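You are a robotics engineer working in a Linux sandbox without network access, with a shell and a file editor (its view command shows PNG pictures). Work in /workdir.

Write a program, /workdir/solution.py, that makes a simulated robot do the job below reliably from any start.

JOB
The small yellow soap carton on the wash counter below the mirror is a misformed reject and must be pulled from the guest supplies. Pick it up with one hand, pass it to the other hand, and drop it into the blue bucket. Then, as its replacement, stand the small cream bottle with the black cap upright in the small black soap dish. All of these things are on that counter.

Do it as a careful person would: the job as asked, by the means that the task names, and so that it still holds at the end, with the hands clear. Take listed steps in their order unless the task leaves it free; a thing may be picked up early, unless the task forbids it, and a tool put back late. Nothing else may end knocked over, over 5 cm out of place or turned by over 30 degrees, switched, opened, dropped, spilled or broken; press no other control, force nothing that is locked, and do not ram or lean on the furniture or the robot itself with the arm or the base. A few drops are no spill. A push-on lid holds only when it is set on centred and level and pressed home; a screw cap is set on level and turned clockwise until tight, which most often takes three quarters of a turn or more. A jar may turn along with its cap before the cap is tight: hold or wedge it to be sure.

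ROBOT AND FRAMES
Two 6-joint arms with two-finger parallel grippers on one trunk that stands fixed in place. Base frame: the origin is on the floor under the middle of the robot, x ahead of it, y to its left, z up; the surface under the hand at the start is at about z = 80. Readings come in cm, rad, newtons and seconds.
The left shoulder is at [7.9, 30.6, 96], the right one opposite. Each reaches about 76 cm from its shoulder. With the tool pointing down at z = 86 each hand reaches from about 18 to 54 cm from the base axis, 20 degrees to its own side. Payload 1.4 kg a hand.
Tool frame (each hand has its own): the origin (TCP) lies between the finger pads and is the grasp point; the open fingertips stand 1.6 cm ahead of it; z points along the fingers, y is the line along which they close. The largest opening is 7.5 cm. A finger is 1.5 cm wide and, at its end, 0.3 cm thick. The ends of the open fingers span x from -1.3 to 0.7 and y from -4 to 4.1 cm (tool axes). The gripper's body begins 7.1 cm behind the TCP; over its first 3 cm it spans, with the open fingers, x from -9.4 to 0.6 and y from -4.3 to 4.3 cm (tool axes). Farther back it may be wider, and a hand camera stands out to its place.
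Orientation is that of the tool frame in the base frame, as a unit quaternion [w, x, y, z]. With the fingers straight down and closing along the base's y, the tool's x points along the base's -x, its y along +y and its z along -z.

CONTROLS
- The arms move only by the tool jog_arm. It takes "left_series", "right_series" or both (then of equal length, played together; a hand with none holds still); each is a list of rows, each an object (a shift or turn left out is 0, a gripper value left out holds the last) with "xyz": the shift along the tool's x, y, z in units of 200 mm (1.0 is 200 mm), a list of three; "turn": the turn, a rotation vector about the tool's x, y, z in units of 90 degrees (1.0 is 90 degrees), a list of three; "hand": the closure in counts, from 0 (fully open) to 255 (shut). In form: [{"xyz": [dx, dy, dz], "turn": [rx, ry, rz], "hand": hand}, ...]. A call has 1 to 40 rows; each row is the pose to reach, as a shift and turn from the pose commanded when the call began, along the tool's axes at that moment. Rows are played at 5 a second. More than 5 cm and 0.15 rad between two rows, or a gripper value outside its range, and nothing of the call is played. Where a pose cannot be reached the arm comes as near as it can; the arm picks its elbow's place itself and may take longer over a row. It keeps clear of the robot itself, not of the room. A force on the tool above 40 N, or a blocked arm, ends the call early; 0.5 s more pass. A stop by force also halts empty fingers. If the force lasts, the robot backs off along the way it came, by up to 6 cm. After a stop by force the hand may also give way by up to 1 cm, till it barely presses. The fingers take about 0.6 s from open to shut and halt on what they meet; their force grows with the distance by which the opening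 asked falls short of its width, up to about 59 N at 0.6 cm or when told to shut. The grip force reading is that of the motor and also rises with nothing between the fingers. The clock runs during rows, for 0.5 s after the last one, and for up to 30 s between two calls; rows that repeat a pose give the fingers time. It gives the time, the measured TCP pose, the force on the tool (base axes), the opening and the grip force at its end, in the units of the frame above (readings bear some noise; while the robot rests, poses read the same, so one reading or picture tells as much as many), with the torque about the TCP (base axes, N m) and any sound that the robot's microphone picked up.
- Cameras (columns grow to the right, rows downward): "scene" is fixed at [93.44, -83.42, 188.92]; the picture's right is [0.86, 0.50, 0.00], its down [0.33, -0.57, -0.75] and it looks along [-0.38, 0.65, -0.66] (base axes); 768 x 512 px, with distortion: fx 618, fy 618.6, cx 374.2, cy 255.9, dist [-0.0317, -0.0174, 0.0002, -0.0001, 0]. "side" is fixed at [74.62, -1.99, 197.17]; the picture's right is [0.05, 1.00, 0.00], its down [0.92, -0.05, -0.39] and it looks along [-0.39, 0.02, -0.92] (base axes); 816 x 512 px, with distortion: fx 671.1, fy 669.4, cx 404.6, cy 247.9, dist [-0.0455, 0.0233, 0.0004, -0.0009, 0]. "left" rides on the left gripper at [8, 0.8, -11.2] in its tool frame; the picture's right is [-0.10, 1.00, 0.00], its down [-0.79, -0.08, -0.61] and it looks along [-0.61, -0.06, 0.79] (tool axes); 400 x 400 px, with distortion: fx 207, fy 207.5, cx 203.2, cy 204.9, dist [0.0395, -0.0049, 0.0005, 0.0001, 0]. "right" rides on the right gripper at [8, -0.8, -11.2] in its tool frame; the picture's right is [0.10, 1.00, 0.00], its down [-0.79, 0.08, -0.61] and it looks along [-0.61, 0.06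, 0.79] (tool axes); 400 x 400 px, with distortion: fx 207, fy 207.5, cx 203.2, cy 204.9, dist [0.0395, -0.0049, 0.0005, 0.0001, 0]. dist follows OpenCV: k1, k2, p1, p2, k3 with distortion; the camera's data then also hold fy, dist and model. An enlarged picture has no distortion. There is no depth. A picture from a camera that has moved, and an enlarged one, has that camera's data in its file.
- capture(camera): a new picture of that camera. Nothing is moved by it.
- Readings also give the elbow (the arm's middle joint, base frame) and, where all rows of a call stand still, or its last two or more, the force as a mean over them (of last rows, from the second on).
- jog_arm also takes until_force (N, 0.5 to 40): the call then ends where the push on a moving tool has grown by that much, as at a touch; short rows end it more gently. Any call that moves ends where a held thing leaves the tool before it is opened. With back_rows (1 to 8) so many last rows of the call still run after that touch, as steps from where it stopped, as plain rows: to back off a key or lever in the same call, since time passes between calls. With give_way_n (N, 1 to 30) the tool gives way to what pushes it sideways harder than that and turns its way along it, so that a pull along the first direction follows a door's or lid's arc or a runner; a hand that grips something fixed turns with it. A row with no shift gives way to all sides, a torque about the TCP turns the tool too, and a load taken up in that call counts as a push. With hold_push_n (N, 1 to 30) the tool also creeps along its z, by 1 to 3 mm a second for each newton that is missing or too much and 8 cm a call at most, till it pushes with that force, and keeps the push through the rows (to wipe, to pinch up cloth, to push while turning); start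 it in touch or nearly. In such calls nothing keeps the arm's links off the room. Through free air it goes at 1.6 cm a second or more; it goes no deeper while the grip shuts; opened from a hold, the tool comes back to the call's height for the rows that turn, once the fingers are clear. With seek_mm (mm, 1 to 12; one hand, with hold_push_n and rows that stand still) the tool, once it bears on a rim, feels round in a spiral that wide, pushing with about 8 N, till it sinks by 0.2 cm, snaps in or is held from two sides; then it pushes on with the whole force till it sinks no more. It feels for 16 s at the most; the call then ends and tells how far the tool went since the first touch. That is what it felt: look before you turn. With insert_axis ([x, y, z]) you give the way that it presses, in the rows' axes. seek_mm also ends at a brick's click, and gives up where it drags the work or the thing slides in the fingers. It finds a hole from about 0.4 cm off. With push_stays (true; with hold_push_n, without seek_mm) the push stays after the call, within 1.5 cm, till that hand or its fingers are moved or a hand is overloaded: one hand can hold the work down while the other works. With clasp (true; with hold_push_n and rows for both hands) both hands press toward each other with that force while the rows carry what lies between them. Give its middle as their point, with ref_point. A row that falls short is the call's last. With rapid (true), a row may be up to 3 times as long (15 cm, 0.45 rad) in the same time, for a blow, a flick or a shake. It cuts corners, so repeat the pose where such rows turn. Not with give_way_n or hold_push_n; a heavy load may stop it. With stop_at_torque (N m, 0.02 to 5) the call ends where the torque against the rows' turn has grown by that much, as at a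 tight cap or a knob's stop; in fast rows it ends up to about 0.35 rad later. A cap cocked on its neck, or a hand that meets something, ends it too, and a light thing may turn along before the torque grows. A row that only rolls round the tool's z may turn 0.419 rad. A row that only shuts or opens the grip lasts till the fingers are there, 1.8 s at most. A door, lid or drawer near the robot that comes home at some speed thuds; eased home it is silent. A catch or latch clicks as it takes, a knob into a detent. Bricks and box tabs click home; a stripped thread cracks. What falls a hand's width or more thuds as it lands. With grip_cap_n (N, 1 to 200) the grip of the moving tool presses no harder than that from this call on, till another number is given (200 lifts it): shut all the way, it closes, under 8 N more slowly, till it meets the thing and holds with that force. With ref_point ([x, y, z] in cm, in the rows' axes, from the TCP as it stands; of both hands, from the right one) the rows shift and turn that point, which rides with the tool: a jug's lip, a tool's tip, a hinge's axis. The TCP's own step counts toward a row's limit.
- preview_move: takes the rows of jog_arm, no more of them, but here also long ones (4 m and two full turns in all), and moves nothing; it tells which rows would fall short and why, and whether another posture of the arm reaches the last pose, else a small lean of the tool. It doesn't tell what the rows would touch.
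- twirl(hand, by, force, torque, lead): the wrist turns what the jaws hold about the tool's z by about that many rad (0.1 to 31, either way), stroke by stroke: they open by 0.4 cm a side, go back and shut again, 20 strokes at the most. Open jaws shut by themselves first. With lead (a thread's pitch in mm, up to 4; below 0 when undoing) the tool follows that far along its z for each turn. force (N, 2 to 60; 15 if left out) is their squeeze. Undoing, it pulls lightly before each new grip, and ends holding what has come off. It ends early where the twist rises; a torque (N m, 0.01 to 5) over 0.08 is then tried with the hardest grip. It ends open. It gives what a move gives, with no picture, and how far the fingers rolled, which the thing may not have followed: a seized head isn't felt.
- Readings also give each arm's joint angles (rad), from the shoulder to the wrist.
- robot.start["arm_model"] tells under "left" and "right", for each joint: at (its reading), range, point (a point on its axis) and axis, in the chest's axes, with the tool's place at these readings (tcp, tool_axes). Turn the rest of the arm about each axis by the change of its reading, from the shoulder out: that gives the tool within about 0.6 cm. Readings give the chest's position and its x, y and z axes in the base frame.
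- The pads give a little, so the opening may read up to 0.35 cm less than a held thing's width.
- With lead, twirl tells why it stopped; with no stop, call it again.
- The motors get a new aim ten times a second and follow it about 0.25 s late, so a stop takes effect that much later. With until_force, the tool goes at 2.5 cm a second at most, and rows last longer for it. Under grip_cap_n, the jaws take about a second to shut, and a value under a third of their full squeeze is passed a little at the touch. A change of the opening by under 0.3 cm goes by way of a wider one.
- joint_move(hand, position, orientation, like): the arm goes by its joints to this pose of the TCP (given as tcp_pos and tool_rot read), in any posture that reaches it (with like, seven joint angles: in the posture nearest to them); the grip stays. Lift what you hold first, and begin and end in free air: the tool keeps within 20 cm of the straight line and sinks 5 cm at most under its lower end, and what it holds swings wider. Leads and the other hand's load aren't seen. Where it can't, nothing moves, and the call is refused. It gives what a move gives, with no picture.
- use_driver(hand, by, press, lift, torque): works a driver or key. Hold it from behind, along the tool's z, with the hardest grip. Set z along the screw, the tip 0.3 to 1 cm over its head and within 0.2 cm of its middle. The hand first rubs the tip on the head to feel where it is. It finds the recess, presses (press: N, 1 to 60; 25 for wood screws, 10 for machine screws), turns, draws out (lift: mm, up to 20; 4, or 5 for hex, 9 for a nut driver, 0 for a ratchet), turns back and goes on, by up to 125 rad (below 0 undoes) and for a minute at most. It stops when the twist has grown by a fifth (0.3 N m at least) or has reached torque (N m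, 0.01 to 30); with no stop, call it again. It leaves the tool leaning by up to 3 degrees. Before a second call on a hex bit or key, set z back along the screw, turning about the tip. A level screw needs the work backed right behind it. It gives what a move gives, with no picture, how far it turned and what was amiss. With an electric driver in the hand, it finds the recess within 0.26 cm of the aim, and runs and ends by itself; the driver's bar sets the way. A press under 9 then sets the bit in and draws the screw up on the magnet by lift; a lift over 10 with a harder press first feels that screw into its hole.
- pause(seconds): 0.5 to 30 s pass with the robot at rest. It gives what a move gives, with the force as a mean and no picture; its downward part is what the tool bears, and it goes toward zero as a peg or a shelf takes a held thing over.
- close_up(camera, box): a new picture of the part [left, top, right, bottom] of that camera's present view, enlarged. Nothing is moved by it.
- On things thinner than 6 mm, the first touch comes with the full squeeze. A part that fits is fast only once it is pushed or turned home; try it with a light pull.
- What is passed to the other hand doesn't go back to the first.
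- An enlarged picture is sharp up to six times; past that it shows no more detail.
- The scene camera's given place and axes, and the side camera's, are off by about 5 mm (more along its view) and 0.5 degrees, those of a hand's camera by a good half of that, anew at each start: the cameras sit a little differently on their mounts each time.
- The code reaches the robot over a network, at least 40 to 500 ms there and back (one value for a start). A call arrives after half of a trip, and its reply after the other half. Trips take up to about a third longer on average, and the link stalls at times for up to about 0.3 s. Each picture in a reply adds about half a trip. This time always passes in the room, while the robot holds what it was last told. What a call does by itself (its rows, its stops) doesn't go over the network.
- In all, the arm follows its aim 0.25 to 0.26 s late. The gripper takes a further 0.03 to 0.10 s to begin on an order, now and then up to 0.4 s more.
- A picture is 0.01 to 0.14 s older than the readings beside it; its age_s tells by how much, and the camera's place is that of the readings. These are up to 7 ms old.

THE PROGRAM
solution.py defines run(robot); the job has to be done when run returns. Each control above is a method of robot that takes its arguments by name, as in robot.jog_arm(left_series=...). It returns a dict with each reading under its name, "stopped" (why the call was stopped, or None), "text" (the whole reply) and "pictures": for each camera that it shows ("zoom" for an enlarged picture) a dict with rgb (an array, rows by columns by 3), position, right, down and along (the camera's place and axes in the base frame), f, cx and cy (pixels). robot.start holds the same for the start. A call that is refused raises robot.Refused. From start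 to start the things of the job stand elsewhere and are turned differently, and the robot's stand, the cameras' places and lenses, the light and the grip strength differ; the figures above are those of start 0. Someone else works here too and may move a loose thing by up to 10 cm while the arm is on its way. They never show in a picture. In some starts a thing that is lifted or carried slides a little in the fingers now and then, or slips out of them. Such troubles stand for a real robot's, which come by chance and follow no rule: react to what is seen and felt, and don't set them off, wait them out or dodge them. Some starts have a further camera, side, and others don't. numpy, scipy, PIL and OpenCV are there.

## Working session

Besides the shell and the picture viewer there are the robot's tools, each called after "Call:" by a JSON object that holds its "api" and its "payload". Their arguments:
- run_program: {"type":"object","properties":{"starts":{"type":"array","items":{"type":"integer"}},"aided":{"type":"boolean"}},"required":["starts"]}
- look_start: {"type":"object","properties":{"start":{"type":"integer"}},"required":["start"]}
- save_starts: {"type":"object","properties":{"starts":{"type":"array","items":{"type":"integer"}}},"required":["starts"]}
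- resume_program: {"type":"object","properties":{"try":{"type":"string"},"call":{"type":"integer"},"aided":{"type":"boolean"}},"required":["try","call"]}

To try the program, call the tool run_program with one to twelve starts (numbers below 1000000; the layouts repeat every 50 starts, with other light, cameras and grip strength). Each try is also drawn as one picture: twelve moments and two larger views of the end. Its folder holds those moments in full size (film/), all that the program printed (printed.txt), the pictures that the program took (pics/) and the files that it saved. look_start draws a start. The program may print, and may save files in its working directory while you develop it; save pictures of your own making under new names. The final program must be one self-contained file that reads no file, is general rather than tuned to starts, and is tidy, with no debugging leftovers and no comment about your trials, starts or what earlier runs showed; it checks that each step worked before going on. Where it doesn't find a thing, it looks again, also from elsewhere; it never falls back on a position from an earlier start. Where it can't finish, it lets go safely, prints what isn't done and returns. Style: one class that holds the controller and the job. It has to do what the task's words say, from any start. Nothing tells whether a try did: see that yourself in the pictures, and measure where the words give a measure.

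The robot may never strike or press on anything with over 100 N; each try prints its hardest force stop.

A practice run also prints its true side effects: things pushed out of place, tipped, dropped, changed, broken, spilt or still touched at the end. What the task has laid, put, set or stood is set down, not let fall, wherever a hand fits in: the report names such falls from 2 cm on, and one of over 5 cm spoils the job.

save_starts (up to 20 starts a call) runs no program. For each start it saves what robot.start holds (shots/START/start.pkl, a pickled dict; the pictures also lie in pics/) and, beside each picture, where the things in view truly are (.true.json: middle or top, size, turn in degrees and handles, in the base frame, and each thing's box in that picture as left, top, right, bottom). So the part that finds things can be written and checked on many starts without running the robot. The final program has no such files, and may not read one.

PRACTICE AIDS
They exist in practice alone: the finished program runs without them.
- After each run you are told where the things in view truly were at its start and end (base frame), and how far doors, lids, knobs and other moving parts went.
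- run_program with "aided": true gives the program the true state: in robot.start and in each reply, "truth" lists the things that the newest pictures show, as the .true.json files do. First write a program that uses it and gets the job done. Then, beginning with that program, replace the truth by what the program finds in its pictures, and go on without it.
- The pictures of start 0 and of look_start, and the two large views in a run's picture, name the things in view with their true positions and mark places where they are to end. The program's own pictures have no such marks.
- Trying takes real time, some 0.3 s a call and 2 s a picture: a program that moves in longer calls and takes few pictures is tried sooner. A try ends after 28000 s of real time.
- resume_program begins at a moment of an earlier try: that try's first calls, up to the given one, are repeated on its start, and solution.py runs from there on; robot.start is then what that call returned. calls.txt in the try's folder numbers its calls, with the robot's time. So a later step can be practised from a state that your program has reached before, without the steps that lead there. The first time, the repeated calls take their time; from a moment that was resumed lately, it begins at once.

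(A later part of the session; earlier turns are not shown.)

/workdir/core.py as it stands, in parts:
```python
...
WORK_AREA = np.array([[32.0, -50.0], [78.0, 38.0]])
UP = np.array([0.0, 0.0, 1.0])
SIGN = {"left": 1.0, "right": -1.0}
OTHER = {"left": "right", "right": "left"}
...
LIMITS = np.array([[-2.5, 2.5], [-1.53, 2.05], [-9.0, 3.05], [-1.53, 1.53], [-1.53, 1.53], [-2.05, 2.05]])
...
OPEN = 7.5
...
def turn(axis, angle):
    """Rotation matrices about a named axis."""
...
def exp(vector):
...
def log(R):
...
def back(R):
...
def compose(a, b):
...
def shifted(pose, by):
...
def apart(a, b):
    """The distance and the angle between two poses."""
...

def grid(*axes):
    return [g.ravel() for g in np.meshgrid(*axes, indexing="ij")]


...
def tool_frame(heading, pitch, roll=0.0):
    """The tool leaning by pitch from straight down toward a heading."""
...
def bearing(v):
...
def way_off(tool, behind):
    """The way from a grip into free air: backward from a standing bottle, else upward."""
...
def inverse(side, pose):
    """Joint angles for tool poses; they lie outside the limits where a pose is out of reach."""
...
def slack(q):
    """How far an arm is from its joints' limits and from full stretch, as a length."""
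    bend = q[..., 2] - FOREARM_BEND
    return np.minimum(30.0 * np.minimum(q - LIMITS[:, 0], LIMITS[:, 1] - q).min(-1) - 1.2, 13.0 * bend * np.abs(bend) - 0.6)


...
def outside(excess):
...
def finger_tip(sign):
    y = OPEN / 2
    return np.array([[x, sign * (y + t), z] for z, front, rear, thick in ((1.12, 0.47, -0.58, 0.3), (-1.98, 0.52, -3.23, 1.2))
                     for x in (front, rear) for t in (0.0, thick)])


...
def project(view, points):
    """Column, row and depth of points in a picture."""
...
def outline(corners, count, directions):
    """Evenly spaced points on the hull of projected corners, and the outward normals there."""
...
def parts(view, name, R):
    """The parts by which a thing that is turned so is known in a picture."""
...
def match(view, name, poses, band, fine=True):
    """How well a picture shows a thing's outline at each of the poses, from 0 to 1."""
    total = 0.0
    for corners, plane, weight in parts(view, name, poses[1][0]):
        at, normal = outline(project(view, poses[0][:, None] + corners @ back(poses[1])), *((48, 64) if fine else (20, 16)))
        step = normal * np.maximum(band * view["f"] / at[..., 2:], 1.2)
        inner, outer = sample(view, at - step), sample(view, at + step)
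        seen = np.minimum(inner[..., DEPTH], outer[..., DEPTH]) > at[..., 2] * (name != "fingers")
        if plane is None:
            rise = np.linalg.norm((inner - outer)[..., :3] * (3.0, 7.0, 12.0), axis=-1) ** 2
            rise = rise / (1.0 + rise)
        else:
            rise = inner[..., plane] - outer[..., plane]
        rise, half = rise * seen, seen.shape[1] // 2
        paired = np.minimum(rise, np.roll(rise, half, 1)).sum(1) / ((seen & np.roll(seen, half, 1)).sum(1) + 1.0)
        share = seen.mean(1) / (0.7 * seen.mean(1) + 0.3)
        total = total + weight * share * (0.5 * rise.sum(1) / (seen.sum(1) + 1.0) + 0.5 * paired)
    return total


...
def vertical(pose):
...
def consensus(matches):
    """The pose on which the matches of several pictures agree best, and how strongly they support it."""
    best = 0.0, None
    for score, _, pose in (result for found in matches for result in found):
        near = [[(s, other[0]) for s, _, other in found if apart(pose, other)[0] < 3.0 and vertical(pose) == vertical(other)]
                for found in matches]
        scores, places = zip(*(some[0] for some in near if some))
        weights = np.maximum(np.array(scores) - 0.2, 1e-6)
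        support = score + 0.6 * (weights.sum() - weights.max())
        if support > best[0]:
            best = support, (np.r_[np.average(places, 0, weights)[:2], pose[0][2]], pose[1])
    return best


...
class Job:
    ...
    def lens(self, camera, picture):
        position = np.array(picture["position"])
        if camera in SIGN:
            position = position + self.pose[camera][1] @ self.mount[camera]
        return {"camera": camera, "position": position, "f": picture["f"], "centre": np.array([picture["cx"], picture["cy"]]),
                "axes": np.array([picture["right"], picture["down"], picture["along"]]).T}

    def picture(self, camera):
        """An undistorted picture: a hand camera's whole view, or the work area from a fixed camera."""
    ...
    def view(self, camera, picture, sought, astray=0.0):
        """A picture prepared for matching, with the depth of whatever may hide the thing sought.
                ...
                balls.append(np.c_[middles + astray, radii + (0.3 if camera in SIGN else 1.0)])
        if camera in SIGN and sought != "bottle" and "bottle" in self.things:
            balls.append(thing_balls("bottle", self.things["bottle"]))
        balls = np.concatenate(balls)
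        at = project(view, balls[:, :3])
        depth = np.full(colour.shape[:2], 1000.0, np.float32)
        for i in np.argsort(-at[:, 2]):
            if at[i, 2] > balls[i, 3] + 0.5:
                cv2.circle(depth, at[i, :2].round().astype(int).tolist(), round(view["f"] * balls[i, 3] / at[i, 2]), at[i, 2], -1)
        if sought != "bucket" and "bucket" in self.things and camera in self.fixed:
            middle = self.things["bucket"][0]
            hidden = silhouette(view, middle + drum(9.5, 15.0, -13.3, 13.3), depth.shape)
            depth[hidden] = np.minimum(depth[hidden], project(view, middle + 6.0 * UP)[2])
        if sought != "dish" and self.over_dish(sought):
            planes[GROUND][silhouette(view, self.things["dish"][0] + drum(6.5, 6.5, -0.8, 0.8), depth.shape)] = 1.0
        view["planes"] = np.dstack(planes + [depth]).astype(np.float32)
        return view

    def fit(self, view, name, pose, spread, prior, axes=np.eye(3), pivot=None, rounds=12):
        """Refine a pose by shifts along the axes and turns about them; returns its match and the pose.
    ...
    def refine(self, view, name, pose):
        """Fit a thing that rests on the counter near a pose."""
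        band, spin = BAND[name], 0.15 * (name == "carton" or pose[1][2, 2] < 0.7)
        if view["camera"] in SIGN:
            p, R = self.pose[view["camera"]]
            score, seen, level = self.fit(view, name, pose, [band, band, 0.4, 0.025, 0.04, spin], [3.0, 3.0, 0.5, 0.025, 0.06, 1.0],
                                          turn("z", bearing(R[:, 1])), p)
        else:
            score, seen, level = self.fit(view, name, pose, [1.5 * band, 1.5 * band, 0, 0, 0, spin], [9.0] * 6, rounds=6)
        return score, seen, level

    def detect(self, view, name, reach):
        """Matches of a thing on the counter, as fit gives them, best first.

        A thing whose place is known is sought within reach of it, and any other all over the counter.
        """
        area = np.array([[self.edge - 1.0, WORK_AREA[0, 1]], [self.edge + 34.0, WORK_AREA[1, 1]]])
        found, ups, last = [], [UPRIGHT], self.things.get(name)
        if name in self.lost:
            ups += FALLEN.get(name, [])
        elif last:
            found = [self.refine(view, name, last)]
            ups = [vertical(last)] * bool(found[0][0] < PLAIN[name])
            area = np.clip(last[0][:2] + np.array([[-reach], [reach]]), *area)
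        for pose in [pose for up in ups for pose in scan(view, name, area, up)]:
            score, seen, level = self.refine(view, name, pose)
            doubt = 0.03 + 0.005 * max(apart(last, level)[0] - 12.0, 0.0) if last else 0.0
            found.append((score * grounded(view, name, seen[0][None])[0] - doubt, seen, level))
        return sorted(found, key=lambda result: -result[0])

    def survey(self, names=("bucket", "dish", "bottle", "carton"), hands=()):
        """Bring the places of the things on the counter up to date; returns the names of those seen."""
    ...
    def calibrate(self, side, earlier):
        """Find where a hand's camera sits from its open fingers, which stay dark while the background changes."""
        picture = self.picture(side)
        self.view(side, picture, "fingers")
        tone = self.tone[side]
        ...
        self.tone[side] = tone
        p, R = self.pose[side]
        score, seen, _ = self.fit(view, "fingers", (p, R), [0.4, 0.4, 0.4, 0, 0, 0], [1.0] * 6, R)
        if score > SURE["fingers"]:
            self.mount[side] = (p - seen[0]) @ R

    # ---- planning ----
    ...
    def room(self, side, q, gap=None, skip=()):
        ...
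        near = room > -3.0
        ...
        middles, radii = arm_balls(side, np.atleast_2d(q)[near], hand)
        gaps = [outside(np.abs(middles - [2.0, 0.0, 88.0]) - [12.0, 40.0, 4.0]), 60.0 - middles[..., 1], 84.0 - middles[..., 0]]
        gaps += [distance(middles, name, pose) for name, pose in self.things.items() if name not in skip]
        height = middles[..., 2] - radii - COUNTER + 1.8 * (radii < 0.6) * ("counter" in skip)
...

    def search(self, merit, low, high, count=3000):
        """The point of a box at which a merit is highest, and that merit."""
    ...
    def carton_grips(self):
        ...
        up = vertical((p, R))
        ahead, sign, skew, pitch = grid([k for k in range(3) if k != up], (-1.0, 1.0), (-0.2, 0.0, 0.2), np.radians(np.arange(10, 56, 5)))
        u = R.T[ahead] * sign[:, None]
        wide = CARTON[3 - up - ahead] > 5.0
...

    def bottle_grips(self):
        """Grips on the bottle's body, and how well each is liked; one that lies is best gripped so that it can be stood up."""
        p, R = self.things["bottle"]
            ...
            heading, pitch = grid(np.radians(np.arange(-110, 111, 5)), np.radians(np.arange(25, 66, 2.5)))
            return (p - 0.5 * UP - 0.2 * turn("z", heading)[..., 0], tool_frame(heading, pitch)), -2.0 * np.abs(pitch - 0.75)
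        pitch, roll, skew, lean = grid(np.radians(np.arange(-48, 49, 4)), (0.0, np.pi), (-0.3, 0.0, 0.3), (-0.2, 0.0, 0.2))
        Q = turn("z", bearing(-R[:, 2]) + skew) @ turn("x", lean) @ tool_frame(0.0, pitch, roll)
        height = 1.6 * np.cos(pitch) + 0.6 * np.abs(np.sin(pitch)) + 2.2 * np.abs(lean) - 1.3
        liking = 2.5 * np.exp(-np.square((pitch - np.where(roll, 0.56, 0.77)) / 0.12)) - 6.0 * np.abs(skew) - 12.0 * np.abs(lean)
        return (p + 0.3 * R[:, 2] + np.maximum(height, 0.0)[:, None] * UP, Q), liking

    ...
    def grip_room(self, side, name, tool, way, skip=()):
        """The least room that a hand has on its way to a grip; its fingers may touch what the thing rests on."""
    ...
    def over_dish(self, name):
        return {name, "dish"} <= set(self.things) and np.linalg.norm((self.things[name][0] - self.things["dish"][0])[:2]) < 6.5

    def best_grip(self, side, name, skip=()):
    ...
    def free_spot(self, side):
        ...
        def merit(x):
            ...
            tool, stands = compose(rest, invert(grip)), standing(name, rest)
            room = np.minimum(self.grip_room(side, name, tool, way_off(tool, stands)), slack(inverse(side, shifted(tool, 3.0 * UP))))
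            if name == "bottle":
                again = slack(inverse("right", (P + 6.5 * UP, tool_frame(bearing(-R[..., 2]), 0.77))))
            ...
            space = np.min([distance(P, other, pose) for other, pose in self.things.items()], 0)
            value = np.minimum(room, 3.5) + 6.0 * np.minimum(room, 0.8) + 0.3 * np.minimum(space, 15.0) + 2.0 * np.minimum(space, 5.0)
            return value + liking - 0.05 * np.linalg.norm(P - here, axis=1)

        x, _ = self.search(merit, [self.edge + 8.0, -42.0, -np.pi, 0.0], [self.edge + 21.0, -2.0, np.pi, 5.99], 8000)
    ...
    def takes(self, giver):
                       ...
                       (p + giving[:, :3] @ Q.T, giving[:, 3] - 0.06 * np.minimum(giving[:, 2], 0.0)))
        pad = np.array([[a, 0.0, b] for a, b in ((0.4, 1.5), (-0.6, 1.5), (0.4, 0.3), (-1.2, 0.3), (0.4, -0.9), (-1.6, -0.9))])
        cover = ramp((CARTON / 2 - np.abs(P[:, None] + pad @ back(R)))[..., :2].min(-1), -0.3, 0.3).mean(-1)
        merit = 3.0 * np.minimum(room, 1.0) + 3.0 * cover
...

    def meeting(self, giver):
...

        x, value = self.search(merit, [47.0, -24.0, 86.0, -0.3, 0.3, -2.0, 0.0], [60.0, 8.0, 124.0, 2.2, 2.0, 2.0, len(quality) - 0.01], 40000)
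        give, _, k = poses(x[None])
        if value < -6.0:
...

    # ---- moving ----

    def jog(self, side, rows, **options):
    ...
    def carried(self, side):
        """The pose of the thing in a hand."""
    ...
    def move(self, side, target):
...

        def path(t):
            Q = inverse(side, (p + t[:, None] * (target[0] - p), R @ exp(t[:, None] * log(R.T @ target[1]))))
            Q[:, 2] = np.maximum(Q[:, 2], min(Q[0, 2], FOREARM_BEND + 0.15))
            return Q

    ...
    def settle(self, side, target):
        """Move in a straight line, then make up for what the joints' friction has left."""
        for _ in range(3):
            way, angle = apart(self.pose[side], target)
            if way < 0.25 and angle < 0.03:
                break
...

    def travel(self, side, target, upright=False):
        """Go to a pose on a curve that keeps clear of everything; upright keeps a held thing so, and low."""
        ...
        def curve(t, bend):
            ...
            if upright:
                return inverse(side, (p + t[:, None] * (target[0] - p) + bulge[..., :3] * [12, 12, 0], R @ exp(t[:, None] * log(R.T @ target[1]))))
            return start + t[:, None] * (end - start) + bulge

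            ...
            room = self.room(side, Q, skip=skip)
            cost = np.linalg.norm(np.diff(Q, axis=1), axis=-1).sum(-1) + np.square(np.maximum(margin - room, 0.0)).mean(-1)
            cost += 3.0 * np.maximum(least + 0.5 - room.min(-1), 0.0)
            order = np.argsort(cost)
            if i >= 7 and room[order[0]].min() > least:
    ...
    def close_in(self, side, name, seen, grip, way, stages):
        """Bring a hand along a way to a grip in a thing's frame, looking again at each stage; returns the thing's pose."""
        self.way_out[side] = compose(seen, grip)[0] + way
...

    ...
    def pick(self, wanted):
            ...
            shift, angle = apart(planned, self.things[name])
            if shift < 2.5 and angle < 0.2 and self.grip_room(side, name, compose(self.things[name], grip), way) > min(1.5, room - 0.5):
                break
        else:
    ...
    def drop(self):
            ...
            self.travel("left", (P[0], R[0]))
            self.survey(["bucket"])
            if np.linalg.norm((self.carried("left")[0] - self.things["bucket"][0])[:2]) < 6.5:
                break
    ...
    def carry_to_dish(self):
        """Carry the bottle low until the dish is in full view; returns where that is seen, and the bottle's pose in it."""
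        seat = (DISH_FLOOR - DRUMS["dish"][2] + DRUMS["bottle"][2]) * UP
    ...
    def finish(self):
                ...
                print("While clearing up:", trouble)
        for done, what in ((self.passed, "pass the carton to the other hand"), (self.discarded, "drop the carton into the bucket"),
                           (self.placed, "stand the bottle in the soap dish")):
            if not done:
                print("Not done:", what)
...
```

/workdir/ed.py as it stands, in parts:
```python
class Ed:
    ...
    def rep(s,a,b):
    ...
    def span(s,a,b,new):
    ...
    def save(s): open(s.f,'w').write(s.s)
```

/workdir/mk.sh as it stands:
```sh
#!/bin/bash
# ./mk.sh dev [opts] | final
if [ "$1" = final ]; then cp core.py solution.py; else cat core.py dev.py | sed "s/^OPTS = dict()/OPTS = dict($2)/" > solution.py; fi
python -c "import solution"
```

```bash
cd /workdir && cp core.py core_v6a.py && cat > e2.py <<'E'
from ed import Ed
e=Ed('core.py')
e.rep('''    return np.minimum(30.0 * np.minimum(q - LIMITS[:, 0], LIMITS[:, 1] - q).min(-1) - 1.2, 13.0 * bend * np.abs(bend) - 0.6)
''','''    to_limit = np.minimum(q - LIMITS[:, 0], LIMITS[:, 1] - q).min(-1)
    return np.minimum(30.0 * to_limit - 1.2, 13.0 * bend * np.abs(bend) - 0.6)
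''')
e.rep('''    y = OPEN / 2
    return np.array([[x, sign * (y + t), z] for z, front, rear, thick in ((1.12, 0.47, -0.58, 0.3), (-1.98, 0.52, -3.23, 1.2))
                     for x in (front, rear) for t in (0.0, thick)])
''','''    """The corners of an open finger's end, in the tool frame."""
    sections = (1.12, 0.47, -0.58, 0.3), (-1.98, 0.52, -3.23, 1.2)
    return np.array([[x, sign * (OPEN / 2 + t), z]
                     for z, front, rear, thick in sections for x in (front, rear) for t in (0.0, thick)])
''')
e.rep('''    total = 0.0
    for corners, plane, weight in parts(view, name, poses[1][0]):
        at, normal = outline(project(view, poses[0][:, None] + corners @ back(poses[1])), *((48, 64) if fine else (20, 16)))
''','''    total, detail = 0.0, (48, 64) if fine else (20, 16)
    for corners, plane, weight in parts(view, name, poses[1][0]):
        at, normal = outline(project(view, poses[0][:, None] + corners @ back(poses[1])), *detail)
''')
e.rep('''        near = [[(s, other[0]) for s, _, other in found if apart(pose, other)[0] < 3.0 and vertical(pose) == vertical(other)]
                for found in matches]
''','''        near = [[(s, other[0]) for s, _, other in found
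                 if apart(pose, other)[0] < 3.0 and vertical(pose) == vertical(other)] for found in matches]
''')
e.rep('''        return {"camera": camera, "position": position, "f": picture["f"], "centre": np.array([picture["cx"], picture["cy"]]),
                "axes":''','''        return {"camera": camera, "position": position, "f": picture["f"],
                "centre": np.array([picture["cx"], picture["cy"]]),
                "axes":''')
e.rep('''                cv2.circle(depth, at[i, :2].round().astype(int).tolist(), round(view["f"] * balls[i, 3] / at[i, 2]), at[i, 2], -1)
''','''                radius = round(view["f"] * balls[i, 3] / at[i, 2])
                cv2.circle(depth, at[i, :2].round().astype(int).tolist(), radius, at[i, 2], -1)
''')
e.span('''        if view["camera"] in SIGN:
            p, R = self.pose[view["camera"]]''','''    def detect(''','''        if view["camera"] not in SIGN:
            return self.fit(view, name, pose, [1.5 * band, 1.5 * band, 0, 0, 0, spin], [9.0] * 6, rounds=6)
        p, R = self.pose[view["camera"]]
        spread, prior = [band, band, 0.4, 0.025, 0.04, spin], [3.0, 3.0, 0.5, 0.025, 0.06, 1.0]
        return self.fit(view, name, pose, spread, prior, turn("z", bearing(R[:, 1])), p)

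''')
e.rep('''        gaps = [outside(np.abs(middles - [2.0, 0.0, 88.0]) - [12.0, 40.0, 4.0]), 60.0 - middles[..., 1], 84.0 - middles[..., 0]]
''','''        gaps = [outside(np.abs(middles - TRUNK[0]) - TRUNK[1]), (WALLS - middles[..., :2]).min(-1)]
''')
e.rep('''UP = np.array([0.0, 0.0, 1.0])
''','''WALLS = np.array([84.0, 60.0])                            # the arms stay short of this x and this y
TRUNK = np.array([[2.0, 0.0, 88.0], [12.0, 40.0, 4.0]])   # middle and half size of the beam that bears the arms
UP = np.array([0.0, 0.0, 1.0])
''')
e.rep('''        ahead, sign, skew, pitch = grid([k for k in range(3) if k != up], (-1.0, 1.0), (-0.2, 0.0, 0.2), np.radians(np.arange(10, 56, 5)))
''','''        level = [k for k in range(3) if k != up]
        ahead, sign, skew, pitch = grid(level, (-1.0, 1.0), (-0.2, 0.0, 0.2), np.radians(np.arange(10, 56, 5)))
''')
e.rep('''"""Grips on the bottle's body, and how well each is liked; one that lies is best gripped so that it can be stood up."""''',
'''"""Grips on the bottle's body, and how well each is liked; best for one that lies is to let it be stood up."""''')
e.rep('''            return (p - 0.5 * UP - 0.2 * turn("z", heading)[..., 0], tool_frame(heading, pitch)), -2.0 * np.abs(pitch - 0.75)
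        pitch, roll, skew, lean = grid(np.radians(np.arange(-48, 49, 4)), (0.0, np.pi), (-0.3, 0.0, 0.3), (-0.2, 0.0, 0.2))
''','''            tools = p - 0.5 * UP - 0.2 * turn("z", heading)[..., 0], tool_frame(heading, pitch)
            return tools, -2.0 * np.abs(pitch - 0.75)
        pitches = np.radians(np.arange(-48, 49, 4))
        pitch, roll, skew, lean = grid(pitches, (0.0, np.pi), (-0.3, 0.0, 0.3), (-0.2, 0.0, 0.2))
''')
e.rep('''        liking = 2.5 * np.exp(-np.square((pitch - np.where(roll, 0.56, 0.77)) / 0.12)) - 6.0 * np.abs(skew) - 12.0 * np.abs(lean)
''','''        handy = np.exp(-np.square((pitch - np.where(roll, 0.56, 0.77)) / 0.12))
        liking = 2.5 * handy - 6.0 * np.abs(skew) - 12.0 * np.abs(lean)
''')
e.rep('''        return {name, "dish"} <= set(self.things) and np.linalg.norm((self.things[name][0] - self.things["dish"][0])[:2]) < 6.5
''','''        return {name, "dish"} <= set(self.things) and sideways(self.things[name], self.things["dish"]) < 6.5
''')
e.rep('''def grid(*axes):
''','''def sideways(a, b):
    """The level distance between two poses."""
    return np.linalg.norm((a[0] - b[0])[:2])


def grid(*axes):
''')
e.rep('''np.linalg.norm((self.carried("left")[0] - self.things["bucket"][0])[:2]) < 6.5''','''sideways(self.carried("left"), self.things["bucket"]) < 6.5''')
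e.rep('''            room = np.minimum(self.grip_room(side, name, tool, way_off(tool, stands)), slack(inverse(side, shifted(tool, 3.0 * UP))))
''','''            above = slack(inverse(side, shifted(tool, 3.0 * UP)))
            room = np.minimum(self.grip_room(side, name, tool, way_off(tool, stands)), above)
''')
e.rep('''            value = np.minimum(room, 3.5) + 6.0 * np.minimum(room, 0.8) + 0.3 * np.minimum(space, 15.0) + 2.0 * np.minimum(space, 5.0)
''','''            value = np.minimum(room, 3.5) + 6.0 * np.minimum(room, 0.8)
            value += 0.3 * np.minimum(space, 15.0) + 2.0 * np.minimum(space, 5.0)
''')
e.rep('''        pad = np.array([[a, 0.0, b] for a, b in ((0.4, 1.5), (-0.6, 1.5), (0.4, 0.3), (-1.2, 0.3), (0.4, -0.9), (-1.6, -0.9))])
''','''        pad = np.array([[a, 0.0, z] for z, rear in ((1.5, -0.6), (0.3, -1.2), (-0.9, -1.6)) for a in (0.4, rear)])
''')
e.rep('''        x, value = self.search(merit, [47.0, -24.0, 86.0, -0.3, 0.3, -2.0, 0.0], [60.0, 8.0, 124.0, 2.2, 2.0, 2.0, len(quality) - 0.01], 40000)
''','''        low, high = [47.0, -24.0, 86.0, -0.3, 0.3, -2.0, 0.0], [60.0, 8.0, 124.0, 2.2, 2.0, 2.0, len(quality) - 0.01]
        x, value = self.search(merit, low, high, 40000)
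''')
e.rep('''                return inverse(side, (p + t[:, None] * (target[0] - p) + bulge[..., :3] * [12, 12, 0], R @ exp(t[:, None] * log(R.T @ target[1]))))
''','''                return inverse(side, shifted(line((p, R), target, t), bulge[..., :3] * [12, 12, 0]))
''')
e.rep('''        p, R = self.pose[side]

        def path(t):
            Q = inverse(side, (p + t[:, None] * (target[0] - p), R @ exp(t[:, None] * log(R.T @ target[1]))))
''','''        def path(t):
            Q = inverse(side, line(self.pose[side], target, t))
''')
e.rep('''def sideways(a, b):
''','''def line(a, b, t):
    """The poses at fractions t of the straight way from one pose to another."""
    return a[0] + t[:, None] * (b[0] - a[0]), a[1] @ exp(t[:, None] * log(a[1].T @ b[1]))


def sideways(a, b):
''')
e.rep('''            cost = np.linalg.norm(np.diff(Q, axis=1), axis=-1).sum(-1) + np.square(np.maximum(margin - room, 0.0)).mean(-1)
''','''            cost = np.linalg.norm(np.diff(Q, axis=1), axis=-1).sum(-1)
            cost += np.square(np.maximum(margin - room, 0.0)).mean(-1)
''')
e.rep('''"""Bring a hand along a way to a grip in a thing's frame, looking again at each stage; returns the thing's pose."""''',
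'''"""Bring a hand along a way to a grip in a thing's frame, looking at each stage; returns the thing's pose."""''')
e.rep('''            if shift < 2.5 and angle < 0.2 and self.grip_room(side, name, compose(self.things[name], grip), way) > min(1.5, room - 0.5):
''','''            room_now = self.grip_room(side, name, compose(self.things[name], grip), way)
            if shift < 2.5 and angle < 0.2 and room_now > min(1.5, room - 0.5):
''')
e.span('''        for _ in range(3):
            middle = self.things["bucket"][0]''','''            self.survey(["bucket"])''','''        for _ in range(3):
            self.travel("left", self.over_bucket("left"))
''')
e.rep('''    # ---- moving ----
''','''    def over_bucket(self, side):
        """A pose in which a hand holds its thing low over the middle of the bucket."""
        def poses(x):
            R = tool_frame(x[:, 3], x[:, 4], x[:, 5])
            return self.things["bucket"][0] + x[:, :3] - R @ self.held[side][1][0], R

        def merit(x):
            tool = poses(x)
            value = np.minimum(self.room(side, inverse(side, tool), OPEN), 5.5)
            return value - 0.3 * np.hypot(x[:, 0], x[:, 1]) - 0.1 * x[:, 2] - 3.0 * np.abs(tool[1][:, 2, 1])

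        x, _ = self.search(merit, [-4.0, -4.0, 15.0, -1.2, 0.3, -0.5], [4.0, 4.0, 28.0, 0.6, 1.4, 0.5], 1000)
        P, R = poses(x[None])
        return P[0], R[0]

    # ---- moving ----
''')
e.rep('''"""Carry the bottle low until the dish is in full view; returns where that is seen, and the bottle's pose in it."""''',
'''"""Carry the bottle low until the dish is in full view; returns the dish as seen, and the bottle's seat."""''')
e.rep('''        for done, what in ((self.passed, "pass the carton to the other hand"), (self.discarded, "drop the carton into the bucket"),
''','''        for done, what in ((self.passed, "pass the carton to the other hand"),
                           (self.discarded, "drop the carton into the bucket"),
''')
e.save()
E
cat ed.py; python e2.py && awk 'length>120 {print FNR": "length": "$0}' core.py; diff core_v6a.py core.py | grep -A25 'def refine' | head -5; grep -n -A14 'def refine' core.py; grep -n -A26 'def drop' core.py
```

```text
class Ed:
    def __init__(s,f='core.py'): s.f=f; s.s=open(f).read()
    def rep(s,a,b):
        assert s.s.count(a)>=1,a
        s.s=s.s.replace(a,b)
    def span(s,a,b,new):
        i=s.s.index(a);k=s.s.index(b,i+1);s.s=s.s[:i]+new+s.s[k:]
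    def save(s): open(s.f,'w').write(s.s)
527:    def refine(self, view, name, pose):
528-        """Fit a thing that rests on the counter near a pose."""
529-        band, spin = BAND[name], 0.15 * (name == "carton" or pose[1][2, 2] < 0.7)
530-        if view["camera"] not in SIGN:
531-            return self.fit(view, name, pose, [1.5 * band, 1.5 * band, 0, 0, 0, spin], [9.0] * 6, rounds=6)
532-        p, R = self.pose[view["camera"]]
533-        spread, prior = [band, band, 0.4, 0.025, 0.04, spin], [3.0, 3.0, 0.5, 0.025, 0.06, 1.0]
534-        return self.fit(view, name, pose, spread, prior, turn("z", bearing(R[:, 1])), p)
535-
536-    def detect(self, view, name, reach):
537-        """Matches of a thing on the counter, as fit gives them, best first.
538-
539-        A thing whose place is known is sought within reach of it, and any other all over the counter.
540-        """
541-        area = np.array([[self.edge - 1.0, WORK_AREA[0, 1]], [self.edge + 34.0, WORK_AREA[1, 1]]])
1108:    def drop(self):
1109-        """Let the carton fall into the bucket from the left hand."""
1110-        self.park("right")
1111-        self.inspect("left")
1112-        self.require("bucket")
1113-        for _ in range(3):
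1114-            self.travel("left", self.over_bucket("left"))
1115-            self.survey(["bucket"])
1116-            if sideways(self.carried("left"), self.things["bucket"]) < 6.5:
1117-                break
1118-        else:
1119-            raise RuntimeError("the left hand did not get over the bucket")
1120-        self.jog("left", [{}])
1121-        self.heard = ""
1122-        self.lose("left")
1123-        self.open("left")
1124-        self.park("left")
1125-        if "thud" not in self.heard or "carton" in self.survey():
1126-            raise RuntimeError("the carton may have missed the bucket")
1127-        del self.things["carton"]
1128-        self.discarded = True
1129-
1130-    def carry_to_dish(self):
1131-        """Carry the bottle low until the dish is in full view; returns the dish as seen, and the bottle's seat."""
1132-        seat = (DISH_FLOOR - DRUMS["dish"][2] + DRUMS["bottle"][2]) * UP
1133-        spins = turn("z", np.arange(72) * np.pi / 36)
1134-        height = np.clip((self.carried("right")[0] - self.things["dish"][0] - seat)[2], 3.5, 5.0) * UP
```

```bash
cd /workdir && export OMP_NUM_THREADS=1 OPENBLAS_NUM_THREADS=1 MALLOC_TRIM_THRESHOLD_=1000000000 MALLOC_MMAP_THRESHOLD_=1000000000; cp core.py core_v6.py; cat mock.py | head -90
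```

```text
from mc_c import *
import io,contextlib
from multiprocessing import Pool
class Mock(Job):
    def follow(s,side,path,pace):
        Q=path(eased(30));(P,R),_=forward(side,Q);s.worst=min(s.worst,float(slack(Q).min()))
        if side in s.held and s.held[side][0]=='bottle': s.high=max(s.high,float(compose((P,R),s.held[side][1])[0][:,2].max()))
        s.pose[side]=P[-1],R[-1]
    def jog(s,side,rows,**k):
        h=rows[-1].get('hand')
        if h is not None: s.gap[side]=OPEN*(1-h/255) if h<255 else s._w;s.heard='thud'
    def grasp(s,side,name,pose,width):
        s._w=width;super().grasp(side,name,pose,width);s.log.append(side[0].upper()+name[0])
    def survey(s,names=('bucket','dish','bottle','carton'),hands=()):
        if getattr(s,'gone',0) and 'carton' in s.lost: return set(s.things)-{'carton'}
        for n in names:
            if n in s.things: s.lost.discard(n)
        return set(s.things)
    def sight(s,side,name,reach=0): return s.things[name]
    def inspect(s,side): pass
    def picture(s,c): return None
    def view(s,*a): return None
    def fit(s,v,n,pose,*a): return 1,pose,pose
    def set_down(s,side):
        n=s.held[side][0];super().set_down(side);s.log.append('up' if standing(n,s.things[n]) else 'lay')
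    def drop(s):
        s.meet=compose(s.pose['left'],s.held['left'][1])[0];s.gone=1;super().drop()
def make(s):
    j=scene(s);j.__class__=Mock;j.log=[];j.worst=9;j.high=0;j.ready=True;j.meet=np.zeros(3);return j
def one(a):
    mode,s,k=a;rng=np.random.default_rng([s,k]);j=make(s);t=time.time()
    if mode=='moved': n=('carton','carton','bottle','dish')[k%4];j.things[n]=moved(j,n,rng)
    if mode=='lying':
        del j.things['carton'];j.passed=j.discarded=True;u=rng.uniform(0,.8)
        j.things['bottle']=(1-u)*j.things['bottle'][0]+u*j.things['dish'][0],np.eye(3);j.edge+=3
        p=moved(j,'bottle',rng,4,9)[0];j.things['bottle']=np.r_[p[:2],81.55],turn('z',rng.uniform(0,6.3))@turn('y',np.pi/2)
        if distance(thing_balls('bottle',j.things['bottle'])[:,:3],'dish',j.things['dish']).min()<1.7: return None
    if mode=='left':
        j.stand_bottle=lambda:setattr(j,'placed',True)
        j.pick('carton');j.hand_over();j.recover();c=compose(j.pose['left'],j.held['left'][1])[0];j.held={};j.log=[]
        j.things['carton']=np.r_[c[:2],80.85],turn('z',rng.uniform(0,6.3));j.things['carton']=moved(j,'carton',rng,0,7)
    info={n:(p[0][:2].round().tolist(),round(np.degrees(bearing(p[1][:,2 if n=='bottle' else 0])))) for n,p in j.things.items()}
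    out=io.StringIO()
    with contextlib.redirect_stdout(out): j.run()
    return dict(s=s,k=k,ok=j.placed,log=j.log,said=sorted(set(out.getvalue().splitlines())),info=info,worst=j.worst,high=j.high,meet=j.meet,t=time.time()-t)
if __name__=='__main__':
    mode=sys.argv[1];n=int(sys.argv[2])
    with Pool(2) as pool: R=[r for r in pool.map(one,[(mode,s,k) for s in range(20) for k in range(n)],1) if r]
    from collections import Counter
    print(mode,'ok',sum(r['ok'] for r in R),'of',len(R),'time %.1f'%np.mean([r['t'] for r in R]),'worst slack %.1f'%min(r['worst'] for r in R),'high',np.percentile([r['high'] for r in R],[50,90,100]))
    print(Counter(' '.join(r['log']) for r in R if r['ok']).most_common(8));print(Counter(x for r in R for x in r['said'] if 'Not done' not in x))
    for r in [r for r in R if not r['ok']][:12]: print(r['s'],r['k'],r['info'],' '.join(r['log'][:8]),[x[9:] for x in r['said'] if 'Not done' not in x])
    if mode=='plain': print(np.array([r['meet'] for r in R]).round().tolist())
```

```bash
cd /workdir && export OMP_NUM_THREADS=1 OPENBLAS_NUM_THREADS=1 MALLOC_TRIM_THRESHOLD_=1000000000 MALLOC_MMAP_THRESHOLD_=1000000000; sed -i 's/    def inspect(s,side): pass/    def inspect(s,side): pass\n    def offered(s,side,pic): return s.carried("right")/' mock.py; timeout 250 python mock.py plain 1 | cut -c1-300; timeout 300 python mock.py moved 4 | cut -c1-300; ./mk.sh final; cmp core.py solution.py && echo same
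```

```text
plain ok 20 of 20 time 20.1 worst slack 1.1 high [88.65 88.65 88.65]
[('Rc Lc Rb', 20)]
Counter()
[[48.0, -21.0, 94.0], [49.0, -16.0, 89.0], [51.0, -11.0, 89.0], [51.0, -11.0, 89.0], [51.0, -12.0, 90.0], [51.0, -12.0, 94.0], [51.0, -11.0, 89.0], [51.0, -12.0, 89.0], [51.0, -11.0, 89.0], [52.0, -11.0, 89.0], [51.0, -13.0, 89.0], [51.0, -13.0, 89.0], [51.0, -21.0, 89.0], [50.0, -20.0, 95.0], [48.0
same
```

Call:
{"api": "run_program", "payload": {"starts": [53,66,58]}}

```text
start 53: the program ran to its end; ended at 193 s after 93 calls; force stops 0; side effects: none; picture: runs/023_start53/film.png
truly, at the start (base frame, cm): soap box middle [54.3, -8.9, 80.8], turned 91.0 degrees; bucket middle [60.6, 20.2, 93.2], turned 84.0 degrees; shower gel bottle middle [64.1, -0.6, 84.5], turned -107.0 degrees; soap dish top [57.2, -34.2, 80.5], turned -59.0 degrees; soap dish middle [57.2, -34.2, 80.8], turned -59.0 degrees; towel ring middle [36.0, -45.0, 67.0], turned to 0.0 degrees (shut 0.0, open 100.0); bottle cap middle [64.1, -0.6, 88.6], turned -107.0 degrees
truly, at the end (base frame, cm): soap box middle [59.5, 20.2, 83.4], turned 139.0 degrees; bucket middle [60.6, 20.2, 93.2], turned 84.0 degrees; shower gel bottle middle [57.4, -34.5, 85.0], turned -105.0 degrees; soap dish top [57.2, -34.2, 80.5], turned -59.0 degrees; bottle cap middle [57.4, -34.5, 89.1], turned -105.0 degrees; soap dish middle [57.2, -34.2, 80.8], turned -59.0 degrees; towel ring middle [36.0, -45.0, 67.0], turned to 0.0 degrees (shut 0.0, open 100.0)
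truly, parts that move: towel ring turns from 0 (shut) to 100 (open) degrees: 0 at the start, 0 to 0 on the way, 0 at the end; bucket handle turns from 93 (shut) to -93 (open) degrees: 93 at the start, 93 to 93 on the way, 93 at the end; right cupboard door turns from 0 (shut) to 100 (open) degrees: 0 at the start, 0 to 0 on the way, 0 at the end; basin stopper slides from 0 (shut) to 13 (open) mm: 13 at the start, 13 to 13 on the way, 13 at the end

start 66: the program ran to its end; ended at 219 s after 116 calls; force stops 0; side effects: none; picture: runs/023_start66/film.png
truly, at the start (base frame, cm): soap box middle [49.9, 1.5, 80.8], turned 0.0 degrees; bucket middle [51.4, 26.2, 93.2], turned -102.0 degrees; shower gel bottle middle [62.2, -4.5, 84.5], turned 144.0 degrees; soap dish top [45.1, -20.9, 80.5], turned 168.0 degrees; soap dish middle [45.1, -20.9, 80.8], turned 168.0 degrees; bucket handle middle [38.4, 28.8, 103.8], turned to 93.0 degrees (shut 93.0, open -93.0); towel ring middle [31.0, -40.0, 67.0], turned to 0.0 degrees (shut 0.0, open 100.0); bottle cap middle [62.2, -4.5, 88.6], turned 144.0 degrees; cleaning cloth middle [78.6, -34.5, 81.8], its own corners [[77.1, -26.4, 80.7], [78.5, -38.7, 81.4], [78.6, -33.8, 83.1], [78.0, -29.6, 80.9]], 35% lying open; round tray middle [79.2, -34.5, 81.5], turned -90.0 degrees
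truly, at the end (base frame, cm): soap box middle [55.5, 24.6, 82.5], turned -14.0 degrees; bucket middle [51.4, 26.2, 93.2], turned -101.0 degrees; shower gel bottle middle [45.5, -20.8, 85.0], turned 140.0 degrees; soap dish top [45.1, -20.9, 80.5], turned 168.0 degrees; bucket handle middle [38.4, 28.8, 103.8], turned to 93.0 degrees (shut 93.0, open -93.0); bottle cap middle [45.5, -20.8, 89.1], turned 140.0 degrees; soap dish middle [45.1, -20.9, 80.8], turned 168.0 degrees; towel ring middle [31.0, -40.0, 67.0], turned to 0.0 degrees (shut 0.0, open 100.0)
truly, parts that move: bucket handle turns from 93 (shut) to -93 (open) degrees: 93 at the start, 93 to 93 on the way, 93 at the end; towel ring turns from 0 (shut) to 100 (open) degrees: 0 at the start, 0 to 0 on the way, 0 at the end; right cupboard door turns from 0 (shut) to 100 (open) degrees: 0 at the start, 0 to 0 on the way, 0 at the end; basin stopper slides from 0 (shut) to 13 (open) mm: 13 at the start, 13 to 13 on the way, 13 at the end
Setback: the carton slipped out of the right hand

start 58: the program ran to its end; ended at 240 s after 128 calls; force stops 0; side effects: none; picture: runs/023_start58/film.png
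truly, at the start (base frame, cm): soap box middle [52.2, -7.7, 80.8], turned -153.0 degrees; bucket middle [60.6, 20.2, 93.2], turned 99.0 degrees; shower gel bottle middle [64.8, -4.3, 84.5], turned 106.0 degrees; soap dish top [46.3, -23.0, 80.5], turned 132.0 degrees; soap dish middle [46.3, -23.0, 80.8], turned 132.0 degrees; towel ring middle [36.0, -45.0, 67.0], turned to 0.0 degrees (shut 0.0, open 100.0); bottle cap middle [64.8, -4.3, 88.6], turned 106.0 degrees
truly, at the end (base frame, cm): soap box middle [67.0, 18.1, 82.5], turned 170.0 degrees; bucket middle [60.6, 20.2, 93.2], turned 99.0 degrees; shower gel bottle middle [46.7, -23.2, 85.0], turned 106.0 degrees; soap dish top [46.3, -23.0, 80.5], turned 132.0 degrees; bottle cap middle [46.7, -23.2, 89.1], turned 106.0 degrees; soap dish middle [46.3, -23.0, 80.8], turned 132.0 degrees; towel ring middle [36.0, -45.0, 67.0], turned to 0.0 degrees (shut 0.0, open 100.0)
truly, parts that move: towel ring turns from 0 (shut) to 100 (open) degrees: 0 at the start, 0 to 0 on the way, 0 at the end; bucket handle turns from 93 (shut) to -93 (open) degrees: 93 at the start, 93 to 93 on the way, 93 at the end; right cupboard door turns from 0 (shut) to 100 (open) degrees: 0 at the start, 0 to 0 on the way, 0 at the end; basin stopper slides from 0 (shut) to 13 (open) mm: 13 at the start, 13 to 13 on the way, 13 at the end
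Setback: the carton slipped out of the right hand
Setback: the carton slipped out of the right hand
```

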